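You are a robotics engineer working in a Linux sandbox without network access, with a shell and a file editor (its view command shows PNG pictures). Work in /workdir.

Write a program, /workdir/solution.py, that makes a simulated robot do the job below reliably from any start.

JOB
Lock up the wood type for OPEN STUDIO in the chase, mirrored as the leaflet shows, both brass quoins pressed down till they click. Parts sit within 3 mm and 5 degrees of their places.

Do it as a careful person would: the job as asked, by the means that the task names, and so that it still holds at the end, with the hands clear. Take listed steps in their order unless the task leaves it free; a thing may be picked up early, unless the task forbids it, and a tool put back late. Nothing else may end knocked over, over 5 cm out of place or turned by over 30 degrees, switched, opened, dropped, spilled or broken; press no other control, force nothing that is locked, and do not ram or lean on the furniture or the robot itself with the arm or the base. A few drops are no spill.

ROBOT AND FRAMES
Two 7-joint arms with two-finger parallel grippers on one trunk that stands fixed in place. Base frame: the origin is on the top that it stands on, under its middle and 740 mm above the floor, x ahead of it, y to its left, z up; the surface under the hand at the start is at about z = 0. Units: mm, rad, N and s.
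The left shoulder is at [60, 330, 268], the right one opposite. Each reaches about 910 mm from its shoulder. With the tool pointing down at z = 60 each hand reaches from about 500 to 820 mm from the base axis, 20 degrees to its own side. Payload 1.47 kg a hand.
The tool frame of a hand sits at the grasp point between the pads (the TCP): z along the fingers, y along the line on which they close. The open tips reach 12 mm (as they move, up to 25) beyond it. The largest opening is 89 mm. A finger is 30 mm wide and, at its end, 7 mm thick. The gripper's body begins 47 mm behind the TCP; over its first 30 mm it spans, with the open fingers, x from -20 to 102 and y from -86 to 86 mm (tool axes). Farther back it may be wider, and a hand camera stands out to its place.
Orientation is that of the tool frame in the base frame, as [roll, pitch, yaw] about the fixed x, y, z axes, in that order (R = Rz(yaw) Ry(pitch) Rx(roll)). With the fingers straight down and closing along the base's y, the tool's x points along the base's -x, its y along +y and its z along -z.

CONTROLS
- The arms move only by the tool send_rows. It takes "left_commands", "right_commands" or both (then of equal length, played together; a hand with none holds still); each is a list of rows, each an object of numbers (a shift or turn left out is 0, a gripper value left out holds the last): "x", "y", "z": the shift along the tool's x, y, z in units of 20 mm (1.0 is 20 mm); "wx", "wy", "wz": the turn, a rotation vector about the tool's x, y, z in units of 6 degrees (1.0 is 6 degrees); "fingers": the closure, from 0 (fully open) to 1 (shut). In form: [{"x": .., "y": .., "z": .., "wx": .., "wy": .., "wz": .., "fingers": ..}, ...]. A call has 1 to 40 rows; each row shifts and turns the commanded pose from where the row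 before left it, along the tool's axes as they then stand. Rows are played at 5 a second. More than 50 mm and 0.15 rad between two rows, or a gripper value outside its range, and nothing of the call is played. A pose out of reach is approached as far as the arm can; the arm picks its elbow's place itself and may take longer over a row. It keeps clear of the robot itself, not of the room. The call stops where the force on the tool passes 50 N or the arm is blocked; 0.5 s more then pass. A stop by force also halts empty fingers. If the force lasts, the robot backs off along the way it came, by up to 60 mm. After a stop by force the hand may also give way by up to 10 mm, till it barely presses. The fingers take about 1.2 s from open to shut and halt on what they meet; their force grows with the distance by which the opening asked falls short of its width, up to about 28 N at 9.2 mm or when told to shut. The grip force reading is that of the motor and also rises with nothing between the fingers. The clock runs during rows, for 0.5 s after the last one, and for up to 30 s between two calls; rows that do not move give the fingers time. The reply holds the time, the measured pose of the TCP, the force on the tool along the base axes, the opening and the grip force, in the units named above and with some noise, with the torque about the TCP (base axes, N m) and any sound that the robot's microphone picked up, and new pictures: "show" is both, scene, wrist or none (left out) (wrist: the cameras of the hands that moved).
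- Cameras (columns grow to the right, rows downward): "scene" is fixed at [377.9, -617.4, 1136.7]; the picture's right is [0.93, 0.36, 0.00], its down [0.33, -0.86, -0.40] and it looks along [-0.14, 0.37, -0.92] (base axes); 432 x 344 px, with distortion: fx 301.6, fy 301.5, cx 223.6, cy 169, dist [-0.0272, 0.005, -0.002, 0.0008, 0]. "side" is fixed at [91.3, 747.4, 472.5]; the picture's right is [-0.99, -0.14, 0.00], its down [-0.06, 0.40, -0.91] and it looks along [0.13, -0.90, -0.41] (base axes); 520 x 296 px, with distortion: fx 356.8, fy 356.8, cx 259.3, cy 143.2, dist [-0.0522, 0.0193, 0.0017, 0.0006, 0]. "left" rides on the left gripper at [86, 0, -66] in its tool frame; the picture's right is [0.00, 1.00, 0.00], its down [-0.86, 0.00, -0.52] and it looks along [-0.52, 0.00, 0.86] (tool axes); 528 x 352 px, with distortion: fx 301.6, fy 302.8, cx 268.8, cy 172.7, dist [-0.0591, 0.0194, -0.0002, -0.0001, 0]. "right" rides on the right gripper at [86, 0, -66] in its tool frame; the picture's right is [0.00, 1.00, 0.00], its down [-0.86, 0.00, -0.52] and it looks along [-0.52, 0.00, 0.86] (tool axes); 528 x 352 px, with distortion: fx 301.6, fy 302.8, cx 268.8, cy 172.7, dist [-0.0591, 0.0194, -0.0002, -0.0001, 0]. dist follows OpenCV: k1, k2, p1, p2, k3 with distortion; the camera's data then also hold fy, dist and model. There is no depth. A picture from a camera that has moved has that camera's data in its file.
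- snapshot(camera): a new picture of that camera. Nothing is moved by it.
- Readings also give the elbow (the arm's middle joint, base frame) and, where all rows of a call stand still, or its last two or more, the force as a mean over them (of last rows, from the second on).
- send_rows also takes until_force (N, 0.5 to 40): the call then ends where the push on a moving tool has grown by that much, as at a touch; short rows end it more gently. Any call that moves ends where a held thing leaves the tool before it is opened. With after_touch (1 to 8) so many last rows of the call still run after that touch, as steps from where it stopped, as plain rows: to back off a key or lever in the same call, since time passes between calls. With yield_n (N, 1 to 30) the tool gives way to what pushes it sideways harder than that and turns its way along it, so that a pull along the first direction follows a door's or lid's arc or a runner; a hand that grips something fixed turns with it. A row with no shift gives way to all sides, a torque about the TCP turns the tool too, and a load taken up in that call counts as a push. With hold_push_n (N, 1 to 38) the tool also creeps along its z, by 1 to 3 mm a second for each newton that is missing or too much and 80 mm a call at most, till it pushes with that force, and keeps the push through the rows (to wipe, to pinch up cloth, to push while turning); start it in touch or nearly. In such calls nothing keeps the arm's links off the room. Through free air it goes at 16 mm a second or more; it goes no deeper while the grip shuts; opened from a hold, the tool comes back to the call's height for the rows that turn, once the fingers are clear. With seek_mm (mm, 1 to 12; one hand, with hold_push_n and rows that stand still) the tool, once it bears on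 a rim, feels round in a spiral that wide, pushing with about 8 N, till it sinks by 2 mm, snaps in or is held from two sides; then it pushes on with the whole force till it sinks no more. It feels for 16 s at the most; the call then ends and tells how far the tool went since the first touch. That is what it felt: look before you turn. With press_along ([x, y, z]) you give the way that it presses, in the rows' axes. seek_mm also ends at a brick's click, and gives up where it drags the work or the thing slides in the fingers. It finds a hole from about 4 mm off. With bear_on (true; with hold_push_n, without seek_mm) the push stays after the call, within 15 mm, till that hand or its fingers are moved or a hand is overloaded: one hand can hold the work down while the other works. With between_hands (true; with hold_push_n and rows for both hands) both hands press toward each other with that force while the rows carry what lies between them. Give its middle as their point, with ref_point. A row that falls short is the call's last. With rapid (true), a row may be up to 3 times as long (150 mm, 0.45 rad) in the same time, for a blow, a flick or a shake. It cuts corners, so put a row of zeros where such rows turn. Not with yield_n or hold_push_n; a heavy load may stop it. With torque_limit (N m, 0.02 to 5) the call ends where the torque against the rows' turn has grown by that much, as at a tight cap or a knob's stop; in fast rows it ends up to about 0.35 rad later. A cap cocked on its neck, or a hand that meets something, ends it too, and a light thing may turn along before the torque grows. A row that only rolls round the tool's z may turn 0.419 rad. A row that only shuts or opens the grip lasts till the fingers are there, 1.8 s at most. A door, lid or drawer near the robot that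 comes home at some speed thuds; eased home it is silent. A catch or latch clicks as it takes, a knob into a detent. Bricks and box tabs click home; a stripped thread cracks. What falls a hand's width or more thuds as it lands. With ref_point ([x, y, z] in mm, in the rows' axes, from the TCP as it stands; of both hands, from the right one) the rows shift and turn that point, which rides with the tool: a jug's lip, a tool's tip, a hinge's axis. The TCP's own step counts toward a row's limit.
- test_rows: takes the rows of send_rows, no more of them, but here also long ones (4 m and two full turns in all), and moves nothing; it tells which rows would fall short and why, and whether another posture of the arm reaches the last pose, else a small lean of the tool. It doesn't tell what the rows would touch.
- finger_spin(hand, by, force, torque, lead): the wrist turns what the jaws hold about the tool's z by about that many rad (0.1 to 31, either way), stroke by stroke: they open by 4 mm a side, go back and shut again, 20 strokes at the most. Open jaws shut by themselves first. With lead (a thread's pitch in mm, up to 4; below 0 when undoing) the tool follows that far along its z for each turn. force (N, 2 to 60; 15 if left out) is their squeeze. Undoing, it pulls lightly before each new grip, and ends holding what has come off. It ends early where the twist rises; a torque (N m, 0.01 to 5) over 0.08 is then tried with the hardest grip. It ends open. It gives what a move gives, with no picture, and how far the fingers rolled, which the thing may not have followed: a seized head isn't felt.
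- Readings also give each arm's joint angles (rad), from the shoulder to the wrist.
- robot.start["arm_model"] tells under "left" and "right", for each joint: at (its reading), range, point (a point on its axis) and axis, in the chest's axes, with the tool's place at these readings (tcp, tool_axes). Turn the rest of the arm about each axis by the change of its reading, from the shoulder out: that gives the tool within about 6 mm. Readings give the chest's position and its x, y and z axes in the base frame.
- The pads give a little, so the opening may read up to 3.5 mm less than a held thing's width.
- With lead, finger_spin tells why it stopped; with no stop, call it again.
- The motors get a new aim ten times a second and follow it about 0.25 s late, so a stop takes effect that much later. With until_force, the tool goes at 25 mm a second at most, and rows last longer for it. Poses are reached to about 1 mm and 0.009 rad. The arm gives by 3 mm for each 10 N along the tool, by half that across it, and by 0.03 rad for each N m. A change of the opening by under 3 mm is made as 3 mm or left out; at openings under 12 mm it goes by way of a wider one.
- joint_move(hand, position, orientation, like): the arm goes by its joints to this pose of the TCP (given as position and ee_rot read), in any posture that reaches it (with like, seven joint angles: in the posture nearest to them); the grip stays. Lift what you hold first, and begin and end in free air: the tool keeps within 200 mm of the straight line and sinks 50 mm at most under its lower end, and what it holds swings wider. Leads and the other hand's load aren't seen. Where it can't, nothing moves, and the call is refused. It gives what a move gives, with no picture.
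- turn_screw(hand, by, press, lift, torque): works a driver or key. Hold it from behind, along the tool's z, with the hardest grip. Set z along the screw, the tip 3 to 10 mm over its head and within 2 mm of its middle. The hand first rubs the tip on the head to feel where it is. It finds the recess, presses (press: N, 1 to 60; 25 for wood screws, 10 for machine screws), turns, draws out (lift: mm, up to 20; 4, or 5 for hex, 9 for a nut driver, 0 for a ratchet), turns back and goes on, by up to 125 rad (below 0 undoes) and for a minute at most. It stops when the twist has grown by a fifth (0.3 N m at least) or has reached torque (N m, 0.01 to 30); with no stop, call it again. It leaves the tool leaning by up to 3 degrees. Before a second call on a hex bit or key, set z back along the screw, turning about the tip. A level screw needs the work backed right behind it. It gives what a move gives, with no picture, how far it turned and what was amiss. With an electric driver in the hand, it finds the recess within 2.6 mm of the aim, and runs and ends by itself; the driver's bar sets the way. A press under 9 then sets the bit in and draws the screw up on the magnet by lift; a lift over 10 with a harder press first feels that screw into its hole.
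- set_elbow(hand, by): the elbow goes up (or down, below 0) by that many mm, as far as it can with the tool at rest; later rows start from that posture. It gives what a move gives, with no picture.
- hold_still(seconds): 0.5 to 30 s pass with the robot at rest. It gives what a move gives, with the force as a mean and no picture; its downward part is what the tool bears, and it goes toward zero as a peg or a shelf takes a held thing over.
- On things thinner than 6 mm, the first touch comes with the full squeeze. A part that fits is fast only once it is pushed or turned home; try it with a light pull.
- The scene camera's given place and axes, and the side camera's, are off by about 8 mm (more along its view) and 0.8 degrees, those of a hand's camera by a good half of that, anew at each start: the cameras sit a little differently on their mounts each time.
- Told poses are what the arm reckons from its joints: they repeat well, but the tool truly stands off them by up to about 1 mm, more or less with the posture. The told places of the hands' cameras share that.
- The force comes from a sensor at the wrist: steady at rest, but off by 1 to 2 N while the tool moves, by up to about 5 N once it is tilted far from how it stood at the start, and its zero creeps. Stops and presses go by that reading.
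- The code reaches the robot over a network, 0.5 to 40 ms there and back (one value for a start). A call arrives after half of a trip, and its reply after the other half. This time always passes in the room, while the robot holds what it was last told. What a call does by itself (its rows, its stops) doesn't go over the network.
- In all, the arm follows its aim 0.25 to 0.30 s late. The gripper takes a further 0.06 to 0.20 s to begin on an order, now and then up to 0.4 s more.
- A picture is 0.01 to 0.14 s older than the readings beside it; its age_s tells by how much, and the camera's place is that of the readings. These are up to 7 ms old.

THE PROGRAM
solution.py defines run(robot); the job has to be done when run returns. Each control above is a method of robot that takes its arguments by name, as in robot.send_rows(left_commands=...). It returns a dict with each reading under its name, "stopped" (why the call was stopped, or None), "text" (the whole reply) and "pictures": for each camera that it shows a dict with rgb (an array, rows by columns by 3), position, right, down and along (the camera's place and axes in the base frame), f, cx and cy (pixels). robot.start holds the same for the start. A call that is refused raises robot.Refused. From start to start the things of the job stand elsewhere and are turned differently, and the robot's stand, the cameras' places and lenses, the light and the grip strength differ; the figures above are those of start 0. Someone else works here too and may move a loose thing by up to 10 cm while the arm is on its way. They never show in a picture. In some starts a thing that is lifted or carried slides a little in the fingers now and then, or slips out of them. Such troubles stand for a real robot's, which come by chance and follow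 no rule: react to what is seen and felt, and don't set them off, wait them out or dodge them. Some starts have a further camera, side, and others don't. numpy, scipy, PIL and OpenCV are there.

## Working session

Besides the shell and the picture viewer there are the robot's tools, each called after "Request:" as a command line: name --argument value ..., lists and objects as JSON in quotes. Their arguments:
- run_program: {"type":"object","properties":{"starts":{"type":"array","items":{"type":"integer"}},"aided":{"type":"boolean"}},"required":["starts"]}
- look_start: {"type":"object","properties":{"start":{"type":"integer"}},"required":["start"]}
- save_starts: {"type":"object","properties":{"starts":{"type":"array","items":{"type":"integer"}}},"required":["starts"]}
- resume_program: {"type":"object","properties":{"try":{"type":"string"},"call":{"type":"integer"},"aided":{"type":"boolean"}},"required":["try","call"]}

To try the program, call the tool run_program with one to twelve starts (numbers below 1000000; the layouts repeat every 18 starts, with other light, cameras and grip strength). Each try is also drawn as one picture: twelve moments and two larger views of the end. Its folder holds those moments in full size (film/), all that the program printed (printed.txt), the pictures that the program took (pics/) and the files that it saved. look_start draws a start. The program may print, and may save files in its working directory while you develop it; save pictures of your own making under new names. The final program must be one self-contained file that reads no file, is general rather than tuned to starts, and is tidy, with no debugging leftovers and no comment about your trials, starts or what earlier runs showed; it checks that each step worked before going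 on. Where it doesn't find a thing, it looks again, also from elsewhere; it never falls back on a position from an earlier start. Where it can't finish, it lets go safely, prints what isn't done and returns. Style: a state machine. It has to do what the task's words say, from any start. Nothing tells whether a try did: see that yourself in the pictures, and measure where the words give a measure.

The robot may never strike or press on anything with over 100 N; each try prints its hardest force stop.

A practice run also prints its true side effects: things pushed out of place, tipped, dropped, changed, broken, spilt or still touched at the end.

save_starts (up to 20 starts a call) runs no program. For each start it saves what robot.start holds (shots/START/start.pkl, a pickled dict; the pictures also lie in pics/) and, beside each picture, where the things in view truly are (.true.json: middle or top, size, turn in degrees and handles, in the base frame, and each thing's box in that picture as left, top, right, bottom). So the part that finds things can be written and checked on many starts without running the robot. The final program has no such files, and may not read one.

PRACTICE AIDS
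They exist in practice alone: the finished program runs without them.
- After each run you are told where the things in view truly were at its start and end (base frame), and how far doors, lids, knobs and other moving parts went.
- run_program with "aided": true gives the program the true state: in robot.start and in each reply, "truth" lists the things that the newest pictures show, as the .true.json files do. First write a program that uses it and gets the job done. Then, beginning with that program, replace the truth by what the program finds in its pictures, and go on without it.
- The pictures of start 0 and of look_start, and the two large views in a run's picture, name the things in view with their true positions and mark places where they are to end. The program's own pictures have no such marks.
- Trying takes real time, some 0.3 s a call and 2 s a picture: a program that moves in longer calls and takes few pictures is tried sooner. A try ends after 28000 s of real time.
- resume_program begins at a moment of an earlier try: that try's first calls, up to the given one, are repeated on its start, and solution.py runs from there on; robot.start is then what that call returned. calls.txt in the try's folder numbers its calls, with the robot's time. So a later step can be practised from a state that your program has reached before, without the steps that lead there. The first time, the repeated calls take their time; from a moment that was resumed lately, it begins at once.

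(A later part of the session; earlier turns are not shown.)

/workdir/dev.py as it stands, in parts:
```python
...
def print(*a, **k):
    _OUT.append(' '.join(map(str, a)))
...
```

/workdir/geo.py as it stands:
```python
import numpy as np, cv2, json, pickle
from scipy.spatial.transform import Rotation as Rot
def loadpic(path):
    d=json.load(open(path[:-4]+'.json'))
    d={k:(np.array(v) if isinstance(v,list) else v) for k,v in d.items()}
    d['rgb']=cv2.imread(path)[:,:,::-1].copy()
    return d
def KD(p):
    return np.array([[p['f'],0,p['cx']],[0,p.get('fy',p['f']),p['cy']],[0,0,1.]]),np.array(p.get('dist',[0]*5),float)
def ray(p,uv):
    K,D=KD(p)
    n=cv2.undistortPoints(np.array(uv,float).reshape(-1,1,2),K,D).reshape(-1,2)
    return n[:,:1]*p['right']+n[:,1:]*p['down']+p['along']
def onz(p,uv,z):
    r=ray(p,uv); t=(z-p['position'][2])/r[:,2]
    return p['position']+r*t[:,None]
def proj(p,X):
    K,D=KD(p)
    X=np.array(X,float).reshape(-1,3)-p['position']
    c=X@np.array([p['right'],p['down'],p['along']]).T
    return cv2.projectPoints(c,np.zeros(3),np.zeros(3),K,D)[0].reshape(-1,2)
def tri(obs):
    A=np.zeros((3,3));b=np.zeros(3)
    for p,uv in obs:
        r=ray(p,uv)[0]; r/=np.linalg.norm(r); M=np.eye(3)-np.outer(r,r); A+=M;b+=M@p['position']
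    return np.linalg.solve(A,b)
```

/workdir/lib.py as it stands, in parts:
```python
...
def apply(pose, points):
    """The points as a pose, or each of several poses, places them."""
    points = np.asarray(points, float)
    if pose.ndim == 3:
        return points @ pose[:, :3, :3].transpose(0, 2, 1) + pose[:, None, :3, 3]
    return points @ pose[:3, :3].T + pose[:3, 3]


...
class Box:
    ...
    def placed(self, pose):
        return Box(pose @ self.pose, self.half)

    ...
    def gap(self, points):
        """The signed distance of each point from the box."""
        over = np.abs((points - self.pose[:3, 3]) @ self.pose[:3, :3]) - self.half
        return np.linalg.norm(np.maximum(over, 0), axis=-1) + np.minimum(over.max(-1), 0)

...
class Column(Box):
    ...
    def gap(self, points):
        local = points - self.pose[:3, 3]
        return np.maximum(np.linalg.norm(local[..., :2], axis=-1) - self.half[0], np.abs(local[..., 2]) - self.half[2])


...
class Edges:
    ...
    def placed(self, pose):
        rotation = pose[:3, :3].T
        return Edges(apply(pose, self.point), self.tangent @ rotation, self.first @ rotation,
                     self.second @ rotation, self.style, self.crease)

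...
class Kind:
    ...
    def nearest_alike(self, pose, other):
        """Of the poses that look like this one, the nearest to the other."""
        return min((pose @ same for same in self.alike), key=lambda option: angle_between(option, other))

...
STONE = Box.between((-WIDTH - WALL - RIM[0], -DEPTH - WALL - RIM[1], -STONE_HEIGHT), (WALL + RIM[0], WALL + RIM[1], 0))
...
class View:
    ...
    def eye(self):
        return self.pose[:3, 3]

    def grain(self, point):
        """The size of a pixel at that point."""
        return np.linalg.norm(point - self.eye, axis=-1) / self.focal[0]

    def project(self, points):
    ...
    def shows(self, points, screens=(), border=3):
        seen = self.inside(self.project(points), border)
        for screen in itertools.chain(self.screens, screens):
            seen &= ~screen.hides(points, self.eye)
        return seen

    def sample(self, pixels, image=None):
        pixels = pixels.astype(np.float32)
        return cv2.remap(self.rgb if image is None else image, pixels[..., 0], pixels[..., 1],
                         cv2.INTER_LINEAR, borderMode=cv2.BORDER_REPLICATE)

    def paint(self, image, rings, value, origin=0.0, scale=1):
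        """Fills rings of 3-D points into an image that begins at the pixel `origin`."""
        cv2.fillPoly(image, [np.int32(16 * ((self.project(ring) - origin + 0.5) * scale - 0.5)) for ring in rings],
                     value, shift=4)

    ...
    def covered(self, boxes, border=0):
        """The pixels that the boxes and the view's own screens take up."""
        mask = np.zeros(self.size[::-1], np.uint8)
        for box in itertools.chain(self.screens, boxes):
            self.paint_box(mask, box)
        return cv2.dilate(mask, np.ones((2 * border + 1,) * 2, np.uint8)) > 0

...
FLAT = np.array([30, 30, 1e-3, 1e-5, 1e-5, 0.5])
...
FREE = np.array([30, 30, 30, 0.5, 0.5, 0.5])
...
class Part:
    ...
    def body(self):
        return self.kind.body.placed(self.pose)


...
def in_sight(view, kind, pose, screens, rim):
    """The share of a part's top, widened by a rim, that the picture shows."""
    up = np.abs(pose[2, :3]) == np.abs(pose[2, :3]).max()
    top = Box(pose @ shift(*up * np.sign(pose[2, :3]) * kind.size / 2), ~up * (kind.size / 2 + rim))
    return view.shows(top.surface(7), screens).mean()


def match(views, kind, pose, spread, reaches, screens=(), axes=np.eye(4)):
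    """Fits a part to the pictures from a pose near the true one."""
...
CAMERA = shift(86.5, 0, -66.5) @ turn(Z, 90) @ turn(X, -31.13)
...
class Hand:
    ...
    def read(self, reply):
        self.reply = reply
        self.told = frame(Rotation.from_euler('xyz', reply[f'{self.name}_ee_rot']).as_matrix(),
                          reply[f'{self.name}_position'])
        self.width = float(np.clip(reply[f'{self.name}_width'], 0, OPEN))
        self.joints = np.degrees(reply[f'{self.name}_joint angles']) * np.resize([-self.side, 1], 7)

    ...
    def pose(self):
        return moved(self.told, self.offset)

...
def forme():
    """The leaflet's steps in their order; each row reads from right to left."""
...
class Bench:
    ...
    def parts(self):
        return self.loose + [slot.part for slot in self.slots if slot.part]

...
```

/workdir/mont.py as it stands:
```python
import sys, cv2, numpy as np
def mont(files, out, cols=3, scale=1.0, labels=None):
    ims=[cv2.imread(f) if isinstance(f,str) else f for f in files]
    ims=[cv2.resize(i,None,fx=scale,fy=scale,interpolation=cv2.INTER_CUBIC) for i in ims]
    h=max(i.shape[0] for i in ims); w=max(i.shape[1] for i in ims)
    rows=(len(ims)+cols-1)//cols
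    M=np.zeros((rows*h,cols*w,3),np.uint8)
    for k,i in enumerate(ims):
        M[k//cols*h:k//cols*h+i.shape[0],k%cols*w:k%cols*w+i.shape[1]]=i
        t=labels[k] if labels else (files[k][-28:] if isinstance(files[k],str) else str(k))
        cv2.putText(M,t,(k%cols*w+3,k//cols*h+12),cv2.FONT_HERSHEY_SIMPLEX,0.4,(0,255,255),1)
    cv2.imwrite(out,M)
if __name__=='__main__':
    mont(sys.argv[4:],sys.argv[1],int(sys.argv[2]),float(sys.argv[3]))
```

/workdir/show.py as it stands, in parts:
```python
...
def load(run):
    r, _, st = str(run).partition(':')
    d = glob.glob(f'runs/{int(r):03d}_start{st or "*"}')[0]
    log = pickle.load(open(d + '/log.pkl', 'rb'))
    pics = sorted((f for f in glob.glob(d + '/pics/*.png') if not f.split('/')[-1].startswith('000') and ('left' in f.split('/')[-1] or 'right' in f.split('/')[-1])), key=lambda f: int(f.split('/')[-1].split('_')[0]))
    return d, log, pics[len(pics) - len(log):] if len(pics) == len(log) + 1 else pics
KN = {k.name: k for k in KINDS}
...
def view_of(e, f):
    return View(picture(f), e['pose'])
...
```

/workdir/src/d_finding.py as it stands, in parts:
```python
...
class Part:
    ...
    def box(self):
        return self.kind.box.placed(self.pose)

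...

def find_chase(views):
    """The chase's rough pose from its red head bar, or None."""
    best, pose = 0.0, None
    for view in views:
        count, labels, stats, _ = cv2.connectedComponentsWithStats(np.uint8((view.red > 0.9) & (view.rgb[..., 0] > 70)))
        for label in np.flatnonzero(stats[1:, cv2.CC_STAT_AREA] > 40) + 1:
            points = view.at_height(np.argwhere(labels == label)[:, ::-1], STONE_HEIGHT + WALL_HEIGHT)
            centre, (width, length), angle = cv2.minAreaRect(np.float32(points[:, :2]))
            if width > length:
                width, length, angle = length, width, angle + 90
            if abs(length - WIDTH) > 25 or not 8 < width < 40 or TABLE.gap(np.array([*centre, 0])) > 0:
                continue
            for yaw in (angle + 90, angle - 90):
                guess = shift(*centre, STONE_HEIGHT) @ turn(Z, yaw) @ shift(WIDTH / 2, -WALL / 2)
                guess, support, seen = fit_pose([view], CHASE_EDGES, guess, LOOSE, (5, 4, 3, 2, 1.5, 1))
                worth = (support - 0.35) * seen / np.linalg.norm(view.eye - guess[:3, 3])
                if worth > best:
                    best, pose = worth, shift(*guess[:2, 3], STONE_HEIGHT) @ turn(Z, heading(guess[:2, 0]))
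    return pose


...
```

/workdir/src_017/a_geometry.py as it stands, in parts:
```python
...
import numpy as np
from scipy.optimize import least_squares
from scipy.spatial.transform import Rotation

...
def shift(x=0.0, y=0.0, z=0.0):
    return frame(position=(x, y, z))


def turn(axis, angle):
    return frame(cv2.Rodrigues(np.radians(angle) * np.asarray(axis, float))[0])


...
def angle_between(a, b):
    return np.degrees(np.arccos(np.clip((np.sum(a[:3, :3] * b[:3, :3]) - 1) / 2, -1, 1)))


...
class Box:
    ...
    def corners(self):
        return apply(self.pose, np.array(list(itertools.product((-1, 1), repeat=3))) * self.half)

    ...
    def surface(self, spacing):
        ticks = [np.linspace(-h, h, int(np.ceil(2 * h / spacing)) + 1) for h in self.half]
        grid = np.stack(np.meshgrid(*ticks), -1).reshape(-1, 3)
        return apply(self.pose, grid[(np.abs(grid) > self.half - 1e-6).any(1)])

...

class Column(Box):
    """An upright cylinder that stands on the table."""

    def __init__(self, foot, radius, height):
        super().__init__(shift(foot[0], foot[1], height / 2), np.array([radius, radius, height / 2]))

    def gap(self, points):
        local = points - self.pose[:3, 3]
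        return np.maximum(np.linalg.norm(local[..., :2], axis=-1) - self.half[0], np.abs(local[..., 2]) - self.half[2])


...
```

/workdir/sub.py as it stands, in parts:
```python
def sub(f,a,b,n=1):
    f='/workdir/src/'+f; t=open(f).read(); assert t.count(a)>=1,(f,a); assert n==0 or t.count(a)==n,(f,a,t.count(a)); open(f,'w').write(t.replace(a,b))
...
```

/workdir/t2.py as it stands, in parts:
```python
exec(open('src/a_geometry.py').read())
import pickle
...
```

```bash
cd /workdir && ls runs | head -20; ls runs/001*/pics runs/002*/pics | head -60; head -30 e1.py
```

```text
002_start3
003_start0
004_start0
005_start0
006_start0
007_start0
008_start0
009_start0
010_start0
011_start0
011_start1
011_start2
012_start1
013_start1
014_start0
014_start1
014_start3
015_start3
016_start3
017_start4
runs/002_start3/pics:
000_left.json
000_left.png
000_right.json
000_right.png
000_scene.json
000_scene.png
000_side.json
000_side.png
def run(robot):
    b = Bot(robot)
    print(len(robot.start.get('truth', [])), robot.start.get('truth'))
    r = b.go('left', ((400, -170, 200), down()), show='wrist', still=2); print(r['text']); print(r.keys())
    r = b.go('left', ((380, -170, 110), down()), show='wrist', still=2)
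    r = b.go('left', ((330, -170, 130), down(0,-25)), show='wrist', still=2)
    r = b.go('left', ((440, -170, 200), down(0,28)), show='wrist', still=2)
    for y in (-275, -170, -65, 40):
        b.go('left', ((548, y, 128), down(0, 28)), show='wrist', still=2)
    for y in (40, -65, -170, -275):
        b.go('left', ((606, y, 225), down(0, 28)), show='wrist', still=2)
    r = b.go('left', ((400, -100, 260), down()), show='both', still=2)
    print(r['text'])
    for i in range(5):
        r = robot.send_rows(left_commands=[dict(x=0)]); print(r['left_position'], r['left_ee_rot'], r['clock'])
    print(robot.test_rows(left_commands=[dict(x=-30)]))ls: cannot access 'runs/001*/pics': No such file or directory
```

```bash
cd /workdir && ls runs/003_start0/pics | grep png; python3 - <<'E'
import cv2,glob
from mont import mont
fs=sorted(glob.glob('runs/003_start0/pics/*left.png'))
print(fs)
ims=[cv2.imread(f) for f in fs[5:13]]
mont(ims,'v/t.png',3,1.0,[f.split('/')[-1] for f in fs[5:13]])
E
python3 show.py 23:55 73 plain
```

```text
000_left.png
000_right.png
000_scene.png
000_side.png
001_left.png
002_left.png
003_left.png
005_left.png
006_left.png
007_left.png
009_left.png
010_left.png
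011_left.png
012_left.png
014_left.png
015_left.png
016_left.png
016_scene.png
['runs/003_start0/pics/000_left.png', 'runs/003_start0/pics/001_left.png', 'runs/003_start0/pics/002_left.png', 'runs/003_start0/pics/003_left.png', 'runs/003_start0/pics/005_left.png', 'runs/003_start0/pics/006_left.png', 'runs/003_start0/pics/007_left.png', 'runs/003_start0/pics/009_left.png', 'runs/003_start0/pics/010_left.png', 'runs/003_start0/pics/011_left.png', 'runs/003_start0/pics/012_left.png', 'runs/003_start0/pics/014_left.png', 'runs/003_start0/pics/015_left.png', 'runs/003_start0/pics/016_left.png']
```

View /workdir/v/t.png

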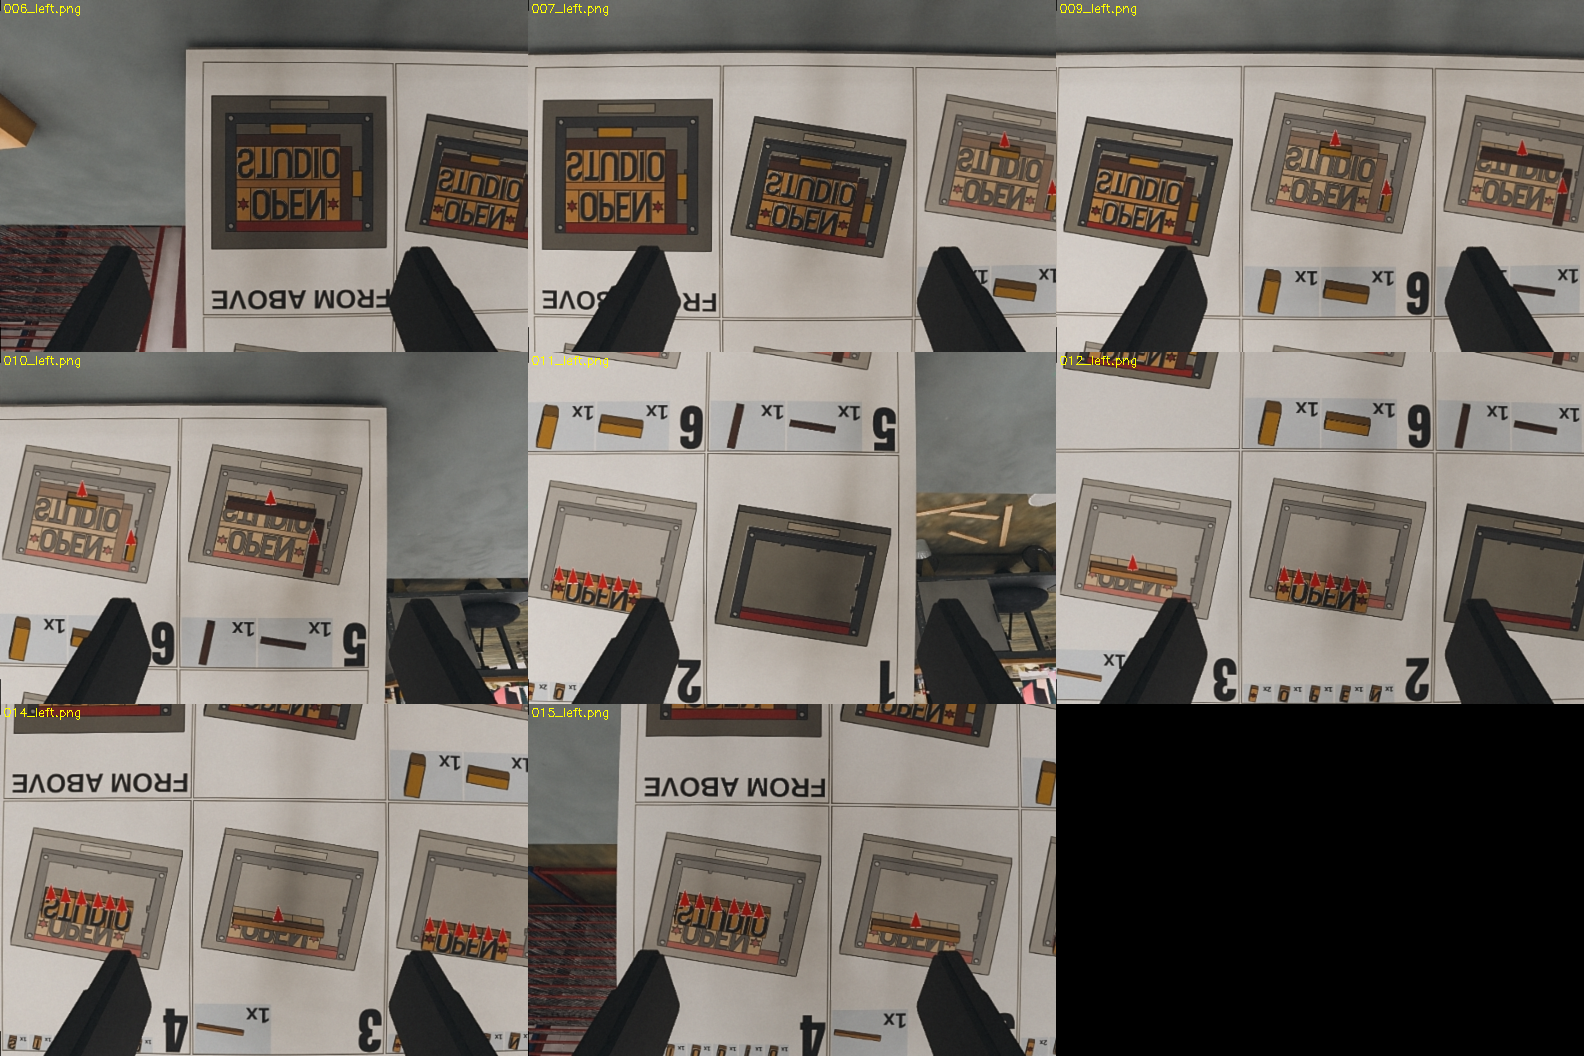

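View /workdir/v/show.png

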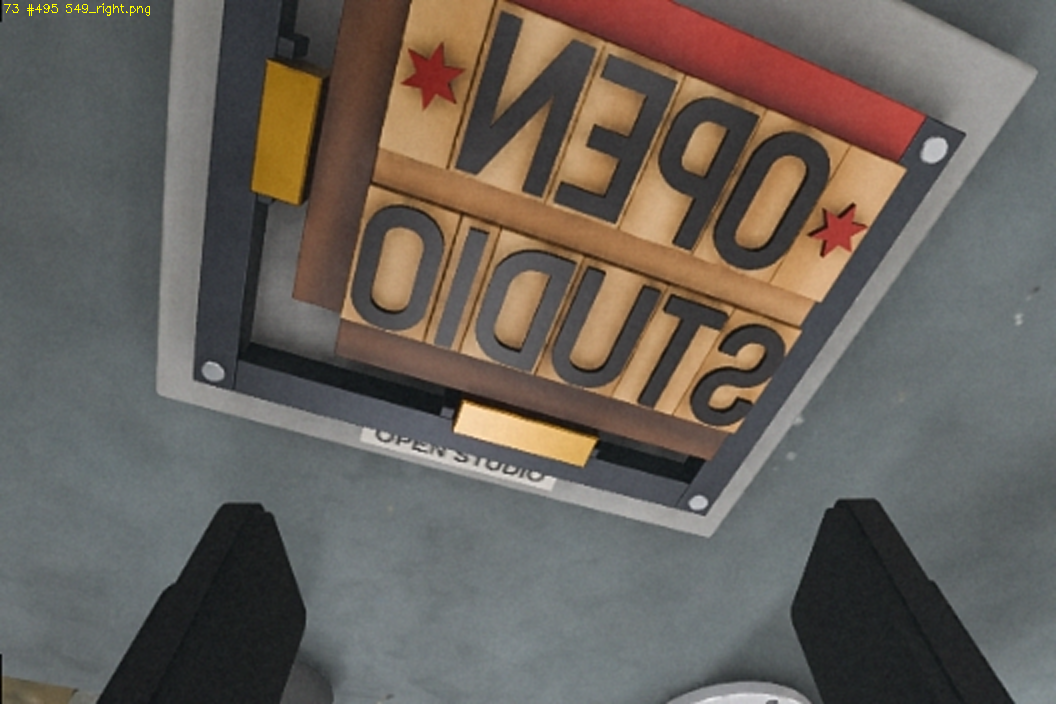

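```bash
cd /workdir && cat > t36.py <<'E'
import numpy as np, cv2
from show import *
T={44:(-90,-90,90),45:(90,90,-90),46:(-90,90,-90),47:(90,90,-90),48:(90,-90,90),49:(-90,90,90),50:(-90,90,-90),51:(-90,-90,90),52:(90,90,-90),53:(90,-90,-90),54:(90,-90,90),55:(90,-90,-90)}
sl=forme(); idx={'S':7,'N':4,'I':11}
acc={}
for s,t in T.items():
    d,log,pics=load(f'23:{s}')
    for e,f in zip(log,pics):
        v=view_of(e,f)
        for (n,i),yaw in zip(idx.items(),t):
            if not e['slots'][i] or not e['slots'][i+1]: continue
            k=sl[i].kind; pose=k.nearest_alike(e['slots'][i][0], e['chase']@sl[i].pose)
            if in_sight(v,k,pose,[],2)<0.99 or v.grain(pose[:3,3])>0.85 or e['load']: continue
            fit=match([v],k,pose,FLAT,(2,1.5,1))
            if fit.score<0.75: continue
            g=np.stack(np.meshgrid(np.arange(-18,18.01,.125),np.arange(27,-27.01,-.125),[11.5]),-1)[:,:,0]
            im=v.sample(v.project(apply(fit.pose,g.reshape(-1,3))).reshape(*g.shape[:2],2))
            c=np.log((im[...,0]+8)/(im[...,2]+8)); c=(c-np.percentile(c,10))/(np.percentile(c,90)-np.percentile(c,10))
            acc.setdefault((n,yaw),[]).append(c)
rows=[]
for n in idx:
    a,b=np.mean(acc[n,90],0),np.mean(acc[n,-90],0); print(n,len(acc[n,90]),len(acc[n,-90]))
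    rows.append(np.hstack([a,b,0.5+2*(a-b)]))
cv2.imwrite('v/t.png',cv2.resize(np.uint8(255*np.clip(np.hstack(rows),0,1)),None,fx=.6,fy=.6))
E
OMP_NUM_THREADS=1 python3 t36.py
```

```text
Traceback (most recent call last):
  File "/workdir/t36.py", line 22, in <module>
    a,b=np.mean(acc[n,90],0),np.mean(acc[n,-90],0); print(n,len(acc[n,90]),len(acc[n,-90]))
                ~~~^^^^^^
KeyError: ('S', 90)
```

View /workdir/v/t.png

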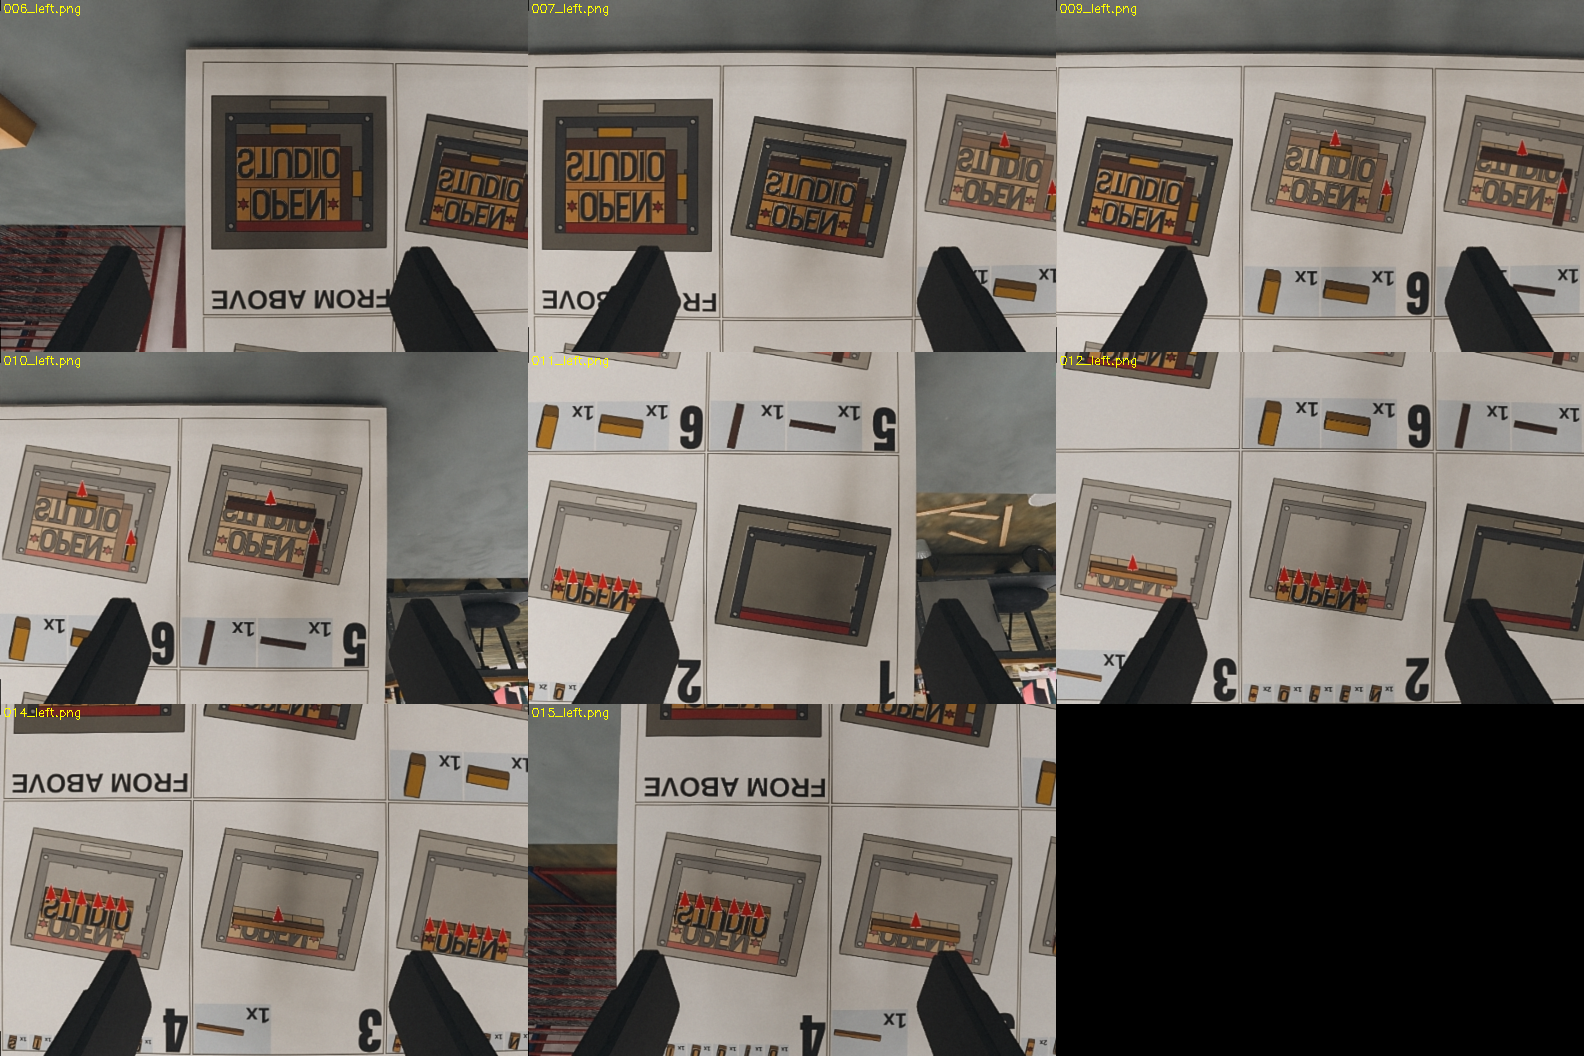

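```bash
cd /workdir && python3 - <<'E'
s=open('show.py').read()
s=s.replace("    return d, log, pics[len(pics) - len(log):] if len(pics) == len(log) + 1 else pics",
"""    meta = [json.load(open(f[:-4] + '.json')) for f in pics]; out, k = [], 0
    for e in log:
        cam = e['tool'] @ CAMERA
        ok = [j for j in range(k, len(pics)) if e['hand'] in pics[j].split('/')[-1] and np.linalg.norm(cam[:3, 3] - meta[j]['position']) < 6 and cam[:3, 2] @ meta[j]['along'] > 0.999]
        k = ok[0] + 1 if ok else k; out.append(pics[ok[0]] if ok else pics[min(k, len(pics) - 1)])
    return d, log, out""")
open('show.py','w').write(s)
s=open('t36.py').read()
s=s.replace("v.grain(pose[:3,3])>0.85","v.grain(pose[:3,3])>1.0").replace("fit.score<0.75","fit.score<0.6").replace("fit=match([v],k,pose,FLAT,(2,1.5,1))","fit=match([v],k,pose,FLAT,(2,1.5,1),[s_.kind.body.placed(x[0]) for s_,x in zip(sl,e['slots']) if x and s_ is not sl[i]])")
open('t36.py','w').write(s)
E
OMP_NUM_THREADS=1 python3 t36.py
```

```text
S 66 42
N 87 76
I 35 59
```

View /workdir/v/t.png

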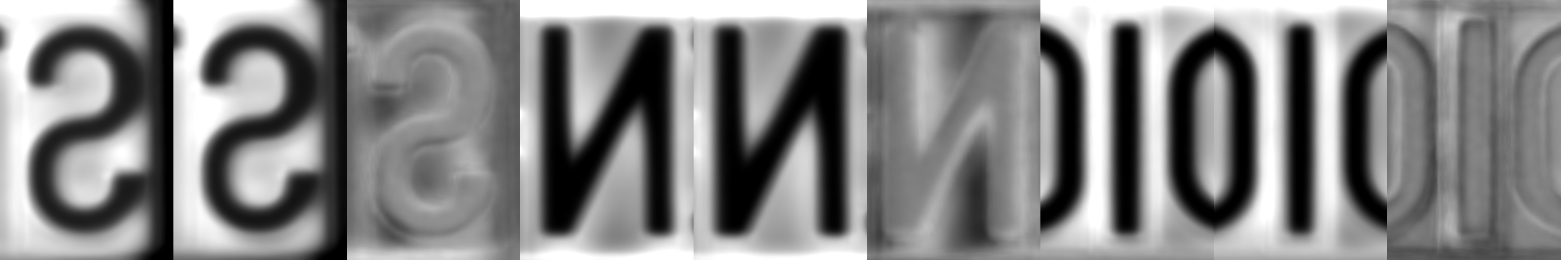

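```bash
cd /workdir && grep -B10 -A12 'no room to push' runs/023_start51/out.txt | cut -c1-260; echo; grep -B6 -A8 'out of reach' runs/023_start50/out.txt | cut -c1-300; cat t30.py
```

```text
#381 t=707 PICK long bar [right]
#385 t=714 SET_IN long bar [right]
  in hand long bar moved [-0.  -0.5 -2. ] turned [-0.   0.3  0.2] score 0.73 w 18.0
#390 t=720 PUSH_HOME long bar [right]
    #395 send_rows right t=729.3 at [319.1, 59.2, 61.1] F [0.2, 0.6, 0.3] w 88.7 stopped in row 6 (right hand): TOUCH  
    #397 send_rows right t=735.2 at [319.4, 52.9, 49.7] F [0.5, 1.4, 0.2] w 88.7 stopped in row 14 (right hand): TOUCH  
  forme I(-0.1,-0.5,0.3|0.80) O(-0.7,-1.7,0.2|0.84) long bar(-0.8,-9.2,1.7|0.77) off [-1.4  0.8  0. ]
#400 t=740 PUSH_HOME S [right]
  forme star(-0.0,-0.0,0.1|0.80) reglet(0.0,0.0,0.0|0.87) S(-0.2,-1.2,1.5|0.86) T(-0.5,-0.8,0.7|0.80) U(0.0,-0.7,0.5|0.84) D(-0.0,-0.3,0.0|0.82) I(-0.8,-0.0,0.5|0.81) O(-0.7,-1.7,0.2|0.84) long bar(-1.6,-7.6,1.7|0.77) off [-1.5  0.7  0. ]
#407 t=754 PUSH_HOME O [right]
PUSH_HOME: no room to push the O home
#409 t=762 RECOVER O [right]
#411 t=765 PUSH_HOME long bar [right]
  forme I(0.0,0.0,0.4|0.82) O(-0.3,-0.0,1.6|0.75) long bar(0.0,0.0,0.2|0.72) off [-0.7  0.9  0. ]
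#420 t=779 APPROACH short bar [right]
    #423 joint_move right t=789.5 at [210.0, -700.6, 199.6] F [0.5, 0.3, 0.1] w 88.7   [-66. -11.  -1. 134.  -1.  58. -21.]
  short bar at [213.7 334.    9. ] up [-0.  0.  1.] score 0.84 left w18.0 o34.0 lean 36 rest True q [ 31. -44.  15. 171. -17.  76. 137.] -> PICK
#425 t=793 PICK short bar [left]
#429 t=800 SET_ASIDE short bar [left]
  in hand short bar moved [-0.  -0.1  0.7] turned [ 0.1  1.7 -0.2] score 0.78 w 18.0
    #433 send_rows left t=807.6 at [409.8, 363.7, 32.7] F [0.7, 0.2, -0.3] w 18.0 stopped in row 13 (left hand): TOUCH  
#435 t=810 APPROACH short bar [left]
  short bar at [410.3 350.    9. ] up [0. 0. 1.] score 0.81 left w18.0 o34.0 lean 0 rest False q [  7. -15.  -4. 149.  -1.  46.  94.] -> PICK

    #53 send_rows left t=102.6 at [406.7, 74.2, 52.1] F [0.2, 1.3, 0.0] w 50.0 stopped in row 13 (left hand): TOUCH  
#55 t=104 PUSH_HOME O [left]
    #61 send_rows left t=113.4 at [387.6, 72.8, 59.8] F [-1.2, 0.3, 0.2] w 0.0 stopped in row 15 (left hand): TOUCH  
  forme star(-0.2,0.0,0.0|0.84) O(-0.5,-0.0,0.2|0.82) off [ 0.2 -0.1  0. ]
#63 t=117 APPROACH P [left]
    #66 joint_move left t=123.1 at [211.6, 701.4, 201.7] F [0.4, 0.2, -0.3] w 88.8   [-65. -12.  -3. 134.  -1.  57. -54.]
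    #68 send_rows right t=131.5 at [204.9, 175.9, 131.5] F [0.3, -0.1, 0.2] w 88.8  {'right hand out of reach, approached as far as the arm can': 'row 39 (row 39: the arm would meet the other arm; short by 4.0 mm and 0.017 rad)'} 
APPROACH: the right hand stopped on its way: out of reach
#68 t=132 RECOVER P [right]
#70 t=133 APPROACH P [right]
  P at [201.7 185.1  11.5] up [-0.  0.  1.] score 0.89 right w50.0 o66.0 lean 0 rest False q [ 45.  19.  32. 112. -13.  52. -28.] -> PICK
#74 t=135 PICK P [right]
#78 t=143 SET_IN P [right]
  in hand P moved [ 0.8 -0.1  1.1] turned [0.2 0.8 0.1] score 0.79 w 50.0
    #83 send_rows right t=156.2 at [406.0, 105.3, 53.4] F [-0.1, 1.4, 0.0] w 50.0 stopped in row 14 (right hand): TOUCH  
#85 t=158 PUSH_HOME P [right]
import pickle,glob,re,numpy as np
np.set_printoptions(precision=1,suppress=True,linewidth=220)
T=pickle.load(open('runs/020_start40/trace.pkl','rb'))
for e in T:
    if e[0] in (316,324,325):
        t=e[-1]; print(e[0],re.findall(r'left_(?:joint angles|ee_rot|moment|grasp_force): [^\n]*',t), t[:300].replace('\n','|') if e[0]==325 else '')
res={}
for d in sorted(glob.glob('runs/020_start*'))+['runs/019_start2']:
    T=pickle.load(open(d+'/trace.pkl','rb')); marks=[(int(m[1]),m[2],m[3]) for m in re.finditer(r'^#(\d+) t=\d+ (\w+) (.*) \[',open(d+'/out.txt').read(),re.M)]
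    for i,(n,h,k,op,o,a,goal,told,ok,F,w,text) in enumerate(T):
        st=[m for m in marks if m[0]<n][-1]
        if st[1]=='PUSH_HOME' and o.get('until_force')==4 and T[i+1][4].get('until_force')!=4:
            way=(goal-a)[:3,3]; way/=np.linalg.norm(way); shut=w<10
            short=(goal-told)[:3,3]@way-(7 if shut else 5)
            kind=st[2] if 'bar' in st[2] or 'reglet' in st[2] else 'block'
            res.setdefault((kind,bool(shut),'x' if abs(way[0])>.5 else 'y'),[]).append((short,told[2,3]))
for k,v in sorted(res.items()):
    v=np.array(v); print(k,len(v),'short',np.percentile(v[:,0],(0,5,50,95,100)),'z',np.percentile(v[:,1],(0,50,100)))
```

```bash
cd /workdir && for s in 47 49 52 53; do echo == $s; grep -B5 -A14 'held thing left' runs/023_start$s/out.txt | cut -c1-220 | head -30; done
```

```text
== 47
  in hand short quoin moved [-0.  -0.1 -0.5] turned [0.  1.7 0.1] score 0.85 w 39.9
    #482 send_rows right t=935.6 at [499.4, -512.5, 27.4] F [0.0, 1.1, 0.7] w 39.9 stopped in row 14 (right hand): TOUCH  
#484 t=939 APPROACH short quoin [right]
  short quoin at [ 499.9 -490.5   11. ] up [-0. -0.  1.] score 0.89 right w15.4 o31.4 lean 0 rest False q [-29.   6.  10. 125.  -2.  49. -18.] -> PICK
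#486 t=942 PICK short quoin [right]
    #490 send_rows right t=950.0 at [500.0, -490.9, 96.9] F [0.3, 0.1, -0.3] w 0.0 stopped in row 6 (right hand): the held thing left the tool  
PICK: the right hand could not rise: stopped in row 6 (right hand): the held thing left the tool; the commanded pose is now the measured one
#490 t=950 RECOVER short quoin [right]
#492 t=952 SEARCH short quoin [right]
  loose short quoin(492,-520):0.88 leads []
#496 t=954 APPROACH short quoin [right]
  short quoin at [ 491.9 -520.8    7.7] up [-1. -0.  0.] score 0.89 right w40.0 o56.0 lean 30 rest True q [-34.  25.  -1. 102.  22.  77.  36.] -> PICK
#498 t=958 PICK short quoin [right]
#502 t=966 SET_ASIDE short quoin [right]
  in hand short quoin moved [-0.   0.1 -0.7] turned [-0.1  1.1  0.2] score 0.86 w 39.9
    #506 send_rows right t=975.2 at [458.9, -599.6, 27.6] F [1.4, -0.7, 0.7] w 39.9 stopped in row 14 (right hand): TOUCH  
#508 t=978 APPROACH short quoin [right]
  short quoin at [ 440.7 -611.    11. ] up [0. 0. 1.] score 0.90 right w15.4 o31.4 lean 0 rest False q [-23.   7. -14. 124.   2.  49.  22.] -> PICK
#510 t=982 PICK short quoin [right]
#514 t=989 INSERT short quoin [right]
  in hand short quoin moved [ 0.  -0.2  0.2] turned [-0.  0. -0.] score 0.65 w 16.0
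== 49
  forme S(0.0,-0.2,0.7|0.87) T(-0.0,-0.2,0.4|0.87) U(-0.0,-0.0,0.2|0.86) off [-0.4 -0.2  0. ]
#308 t=593 APPROACH D [right]
  D at [143.  505.3  11.5] up [0. 0. 1.] score 0.88 left w29.0 o45.0 lean 22 rest True q [ 73. -28.  -3. 158.  -6.  71.  -8.] -> PICK
#312 t=602 PICK D [left]
#316 t=610 SET_ASIDE D [left]
    #318 send_rows left t=613.3 at [389.6, 381.0, 90.7] F [0.0, -0.3, -0.1] w 0.0 stopped in row 11 (left hand): the held thing left the tool  
SET_ASIDE: the left hand stopped on its way: stopped in row 11 (left hand): the held thing left the tool; the commanded pose is now the measured one
#318 t=613 RECOVER D [left]
#320 t=616 SEARCH D [left]
  loose short bar(485,453):0.76 I(411,-219):0.74 long bar(376,-89):0.74 long quoin(220,433):0.88 short quoin(133,-192):0.86 O(285,508):0.83 D(371,397):0.90 leads []
#324 t=619 APPROACH D [left]
  D at [370.8 396.2  11.5] up [-0.  0.  1.] score 0.86 left w50.0 o66.0 lean 0 rest False q [ 49. -27. -38. 155. -22.  49. -64.] -> PICK
#326 t=623 PICK D [left]
#330 t=630 SET_IN D [left]
  in hand D moved [-0.2  0.   0.2] turned [0.2 1.1 0.1] score 0.77 w 49.9
    #335 send_rows left t=644.0 at [294.7, 137.9, 54.1] F [0.5, 1.2, -0.5] w 49.9 stopped in row 12 (left hand): TOUCH  
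#337 t=646 PUSH_HOME D [left]
    #342 send_rows left t=651.6 at [260.7, 135.8, 59.8] F [0.5, -0.2, 0.3] w 0.0 stopped in row 4 (left hand): TOUCH  
    #343 send_rows left t=655.2 at [275.4, 136.3, 59.9] F [-1.5, -0.4, 0.2] w 0.0 stopped in row 15 (left hand): TOUCH  
  forme T(-0.1,-0.1,0.0|0.83) U(-0.0,-0.0,0.2|0.85) D(-0.6,-0.0,0.0|0.83) off [0.2 0.1 0. ]
#345 t=659 APPROACH I [left]
== 52
    #466 send_rows left t=901.1 at [444.2, 438.1, 28.5] F [0.7, 0.5, 0.4] w 56.1 stopped in row 13 (left hand): TOUCH  
#468 t=904 APPROACH long quoin [left]
  long quoin at [442.4 439.6   7.7] up [-1. -0.  0.] score 0.84 left w56.0 o72.0 lean 30 rest True q [ 41. -14. -16. 154. -56.  35. -78.] -> PICK
#470 t=910 PICK long quoin [left]
#474 t=918 SET_ASIDE long quoin [left]
    #476 send_rows left t=920.7 at [490.3, 473.6, 109.2] F [0.8, 0.0, 0.5] w 14.4 stopped in row 11 (left hand): the held thing left the tool  
SET_ASIDE: the left hand stopped on its way: stopped in row 11 (left hand): the held thing left the tool; the commanded pose is now the measured one
#476 t=921 RECOVER long quoin [left]
#478 t=922 SEARCH long quoin [left]
  loose short quoin(331,10):0.83 long quoin(469,508):0.86 leads []
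#482 t=926 APPROACH long quoin [left]
  long quoin at [468.4 507.1  11. ] up [-0.  0. -1.] score 0.88 left w56.0 o72.0 lean 30 rest True q [ 40.  24. -33. 107.  32.  80.  27.] -> PICK
#484 t=932 PICK long quoin [left]
#488 t=940 SET_ASIDE long quoin [left]
  in hand long quoin moved [0.  0.1 0.3] turned [-0.2  1.   0.2] score 0.85 w 56.1
    #492 send_rows left t=948.5 at [532.2, 487.2, 27.2] F [1.2, 0.2, 0.9] w 56.1 stopped in row 12 (left hand): TOUCH  
#494 t=952 APPROACH long quoin [left]
    #495 set_elbow left t=953.5 at [532.0, 487.0, 80.9] F [1.3, 0.4, 0.4] w 70.5   [ -49.   51.   18.   80.   26.   94. -140.]
  long quoin at [530.5 470.2   7.7] up [1. 0. 0.] score 0.84 left w56.0 o72.0 lean 25 rest True q [ 17.   7. -10. 129.  39.  42.  79.] -> PICK
#497 t=957 PICK long quoin [left]
#501 t=965 SET_ASIDE long quoin [left]
== 53
#94 t=182 APPROACH E [right]
  E at [ 533.8 -221.8   11.5] up [-0. -0.  1.] score 0.91 right w50.0 o66.0 lean 0 rest False q [ -55.   36.   76.  118.  -41.   60. -116.] -> PICK
#96 t=184 PICK E [right]
#100 t=192 SET_IN E [right]
    #101 set_elbow right t=193.8 at [540.2, -223.5, 89.2] F [-0.2, -0.6, -0.1] w 0.0   [ -20.   18.   34.  122.  -15.   44. -134.]
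    #103 send_rows right t=194.3 at [539.5, -222.9, 89.0] F [-0.1, -0.7, 0.0] w 0.0 stopped in row 1 (right hand): the held thing left the tool  
SET_IN: the right hand stopped on its way: stopped in row 1 (right hand): the held thing left the tool; the commanded pose is now the measured one
#103 t=194 RECOVER E [right]
#105 t=196 SEARCH E [right]
  loose short bar(492,149):0.91 N(679,149):0.82 long quoin(467,344):0.92 long bar(435,-335):0.86 U(384,-337):0.86 D(192,8):0.81 T(141,175):0.87 I(520,247):0.84 star(198,-357):0.89 short quoin(258,-245):0.86 S(186,-266):0
#109 t=199 APPROACH E [right]
  E at [ 535.4 -222.5   11.5] up [-0. -0.  1.] score 0.90 right w50.0 o66.0 lean 0 rest False q [ -21.   14.   35.  120.  -10.   50. -138.] -> PICK
#111 t=201 PICK E [right]
#115 t=209 SET_IN E [right]
  in hand E moved [-0.   0.2 -0.2] turned [-0.   0.5  0.1] score 0.79 w 49.9
    #120 send_rows right t=223.6 at [405.9, -69.1, 51.1] F [0.6, 0.8, 0.1] w 49.9 stopped in row 14 (right hand): TOUCH  
#122 t=226 PUSH_HOME E [right]
    #128 send_rows right t=235.0 at [387.1, -71.2, 59.6] F [-1.0, -0.5, 0.7] w 0.0 stopped in row 16 (right hand): TOUCH  
  forme O(0.0,0.0,0.1|0.86) P(-0.2,-0.0,0.2|0.83) E(-1.0,-0.0,0.1|0.90) off [0.3 0.2 0. ]
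#130 t=239 APPROACH N [right]
    #133 joint_move right t=246.8 at [210.5, -700.2, 199.3] F [0.1, -0.2, 0.2] w 88.4   [-69. -11.   1. 134.  -0.  57. 120.]
```

```bash
cd /workdir && cat > t37.py <<'E'
import pickle,glob,re,sys,numpy as np
from lib import *
np.set_printoptions(precision=1,suppress=True,linewidth=220)
res={}
for d in sorted(sum([glob.glob(f'runs/{int(r):03d}_start*') for r in sys.argv[1:]],[])):
    try: T=pickle.load(open(d+'/trace.pkl','rb')); L=pickle.load(open(d+'/log.pkl','rb'))
    except Exception: continue
    txt=open(d+'/out.txt').read()
    marks=[(int(m[1]),m[2],m[3]) for m in re.finditer(r'^#(\d+) t=\d+ (\w+) (.*) \[',txt,re.M)]
    for i,(n,h,k,op,o,a,goal,told,ok,F,w,text) in enumerate(T):
        st=([m for m in marks if m[0]<n] or [(0,'','')])[-1]
        if 'held thing left' in text:
            print(d[5:],n,st[1:],'gap to stone',round(STONE.placed(L[-1]['chase']).gap(told[:3,3]*(1,1,0)+10*Z)),'z',round(told[2,3]))
        if st[1]=='PUSH_HOME' and o.get('until_force')==4 and T[i+1][4].get('until_force')!=4 and d>'runs/021':
            way=(goal-a)[:3,3]; way/=np.linalg.norm(way); shut=w<10
            short=(goal-told)[:3,3]@way-4.5
            kind=st[2] if 'bar' in st[2] or 'reglet' in st[2] else 'block'
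            res.setdefault((kind,bool(shut),'x' if abs(way[0])>.5 else 'y'),[]).append((short,told[2,3]))
for k,v in sorted(res.items()):
    v=np.array(v); print(k,len(v),'short',np.percentile(v[:,0],(0,5,50,95,100)),'z',np.percentile(v[:,1],(0,50,100)))
E
python3 t37.py 14 15 16 17 19 20 22 23
```

```text
020_start29 226 ('SET_IN', 'T') gap to stone -10 z 90
020_start32 319 ('SET_ASIDE', 'U') gap to stone 61 z 91
020_start34 62 ('SET_ASIDE', 'O') gap to stone 113 z 89
020_start34 107 ('SET_IN', 'P') gap to stone -10 z 89
020_start34 244 ('PICK', 'S') gap to stone 57 z 89
020_start43 205 ('PICK', 'S') gap to stone 87 z 87
020_start43 468 ('PICK', 'short quoin') gap to stone 305 z 89
023_start47 490 ('PICK', 'short quoin') gap to stone 187 z 97
023_start49 318 ('SET_ASIDE', 'D') gap to stone 117 z 91
023_start52 476 ('SET_ASIDE', 'long quoin') gap to stone 110 z 109
023_start53 103 ('SET_IN', 'E') gap to stone 57 z 89
('block', False, 'x') 111 short [-1.8 -1.4 -0.8 -0.3  0. ] z [43.6 47.6 59. ]
('block', False, 'y') 4 short [-2.7 -2.5 -1.7 -1.2 -1.1] z [44.9 50.5 59.3]
('block', True, 'x') 50 short [-4.7 -1.2 -0.6 -0.1  1.4] z [58.7 59.8 61.3]
('long bar', False, 'x') 10 short [-2.1 -2.  -1.1 -0.8 -0.7] z [52.5 52.5 53.4]
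('long bar', False, 'y') 13 short [-2.2 -2.1 -1.6 -0.8 -0.5] z [48.5 50.5 51.3]
('long bar', True, 'x') 3 short [-3.6 -3.6 -3.4 -1.9 -1.7] z [58.2 58.4 58.5]
('reglet', False, 'x') 13 short [-1.3 -1.3 -0.9 -0.4 -0.2] z [43.7 44.7 49.7]
('reglet', False, 'y') 1 short [-1.2 -1.2 -1.2 -1.2 -1.2] z [50.4 50.4 50.4]
('short bar', False, 'x') 10 short [-1.1 -1.1 -0.6  0.5  0.5] z [44.2 44.8 45.1]
('short bar', False, 'y') 14 short [-4.3 -4.  -1.7 -1.  -0.6] z [51.9 53.6 58.3]
('short bar', True, 'x') 4 short [-1.6 -1.5 -0.3  0.   0. ] z [54.5 54.8 56.7]
('short bar', True, 'y') 1 short [-4.9 -4.9 -4.9 -4.9 -4.9] z [59.3 59.3 59.3]
```

```bash
cd /workdir && cp -r src src_023 && cat sub.py && python3 - <<'E'
from sub import *
sub('a_geometry.py','''

class Column(Box):''','''
class Column(Box):''')
sub('a_geometry.py','from scipy.optimize import least_squares\n','from scipy.ndimage import map_coordinates\nfrom scipy.optimize import least_squares\n')
sub('d_finding.py','''def find_chase(views):''','''def strangeness(view, parts):
    """How much each pixel speaks for or against a thing of wood or brass other than these parts."""
    expected = np.uint8(view.covered([part.body for part in parts], 1))
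    for part in parts:
        if part.kind.glyph and part.pose[2, 2] > 0.9:
            top = part.pose @ shift(z=part.kind.size[2] / 2)
            view.paint(expected, [apply(top, np.c_[ring, np.zeros(len(ring))]) for ring in part.kind.glyph], 0)
    return np.float32(view.warm * np.where(expected, 0.5, 1.5) - 0.5)


def likely_poses(views, kind, near, parts, ground, screens, step=3.0):
    """Poses near a point, at any slant, at which a part would fill out the strange patches in all the pictures."""
    span = 100 + kind.size[1] / 2
    low = near * (1, 1, 0) - (span, span, 2 * step)
    cells = np.moveaxis(np.mgrid[:2 * span:step, :2 * span:step, :90:step], 0, -1) + low
    columns = cells.reshape(-1, *cells.shape[2:])
    votes = np.array([view.sample(view.project(columns), strangeness(view, parts)) * view.shows(columns, screens)
                      for view in views]).reshape(-1, *cells.shape[:3])
    sunk = np.max([-thing.gap(cells) for thing in ground + [part.box for part in parts]], 0)
    field = (votes.min(0) + votes.mean(0)) / 2 * (sunk < 1) - np.clip(sunk / 3, 0, 2) - cells[..., 2] / 1500
    points = np.r_[kind.body.surface(8), Box(kind.body.pose, kind.body.half - 5).surface(8)]

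    def worth(poses):
        return map_coordinates(field, ((apply(poses, points) - low) / step).T, order=1, cval=-1).mean(0)

    chance = np.random.default_rng(0)
    weight = np.maximum(field.ravel(), 1e-3) ** 2
    poses = np.tile(np.eye(4), (6000, 1, 1))
    poses[:, :3, 3] = chance.choice(cells.reshape(-1, 3), len(poses), p=weight / weight.sum())
    poses[:, :3, :3] = Rotation.from_quat(chance.normal(size=(len(poses), 4))).as_matrix()
    poses = poses[np.argsort(-worth(poses))[:120]]
    for scale in np.geomspace(1, 0.1, 40):
        nudges = np.tile(np.eye(4), (len(poses), 8, 1, 1))
        turns = chance.normal(size=(7 * len(poses), 3)) * scale * 8 / kind.size[[1, 0, 1]]
        nudges[:, 1:, :3, :3] = Rotation.from_rotvec(turns).as_matrix().reshape(-1, 7, 3, 3)
        nudges[:, 1:, :3, 3] = chance.normal(size=(len(poses), 7, 3)) * scale * 4
        trials = poses[:, None] @ nudges
        poses = trials[np.arange(len(poses)), worth(trials.reshape(-1, 4, 4)).reshape(-1, 8).argmax(1)]
    distinct = []
    for pose in poses[np.argsort(-worth(poses))]:
        if all(kind.box.placed(other).gap(kind.box.placed(pose).corners()).max() > 5 for other in distinct):
            distinct.append(pose)
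    return distinct[:8]


def find_fallen(views, kind, near, parts, ground, screens):
    """The best match for a part that has come to lie on or against other things."""
    screens = screens + [part.body for part in parts]
    starts = []
    for pose in likely_poses(views, kind, near, parts, ground, screens):
        ways = []
        for flip, roll in itertools.product((0, 180), (0, 90, 180, 270)):
            way = pose @ turn(Z, flip) @ turn(Y, roll)
            if all(angle_between(kind.nearest_alike(way, other), other) > 1 for other in ways):
                ways.append(way)
        starts += ways
    fits = sorted((match(views, kind, pose, FREE, (7, 5, 3, 2, 1.5), screens) for pose in starts),
                  key=lambda fit: -fit.score)
    fits += [match(views, kind, fit.pose, FREE, (5, 3, 2, 1.5, 1), screens) for fit in fits[:5]]
    return max(fits, key=lambda fit: fit.score)


def find_chase(views):''')
E
grep -n "def hides" -A7 src/a_geometry.py
```

```text
def sub(f,a,b,n=1):
    f='/workdir/src/'+f; t=open(f).read(); assert t.count(a)>=1,(f,a); assert n==0 or t.count(a)==n,(f,a,t.count(a)); open(f,'w').write(t.replace(a,b))
def between(f,a,b,new):
    """replace from the start of a up to (not including) b"""
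    f='/workdir/src/'+f; t=open(f).read(); i=t.index(a); k=t.index(b,i+1) if b else len(t); open(f,'w').write(t[:i]+new+t[k:])
120:    def hides(self, points, eye):
121-        """Whether the box stands between the eye and each point."""
122-        start = (points - self.pose[:3, 3]) @ self.pose[:3, :3]
123-        way = (eye - points) @ self.pose[:3, :3] + 1e-9
124-        a, b = (-self.half - start) / way, (self.half - start) / way
125-        return np.maximum(np.minimum(a, b).max(-1), 0.003) < np.minimum(np.maximum(a, b).min(-1), 1)
126-
127-
```

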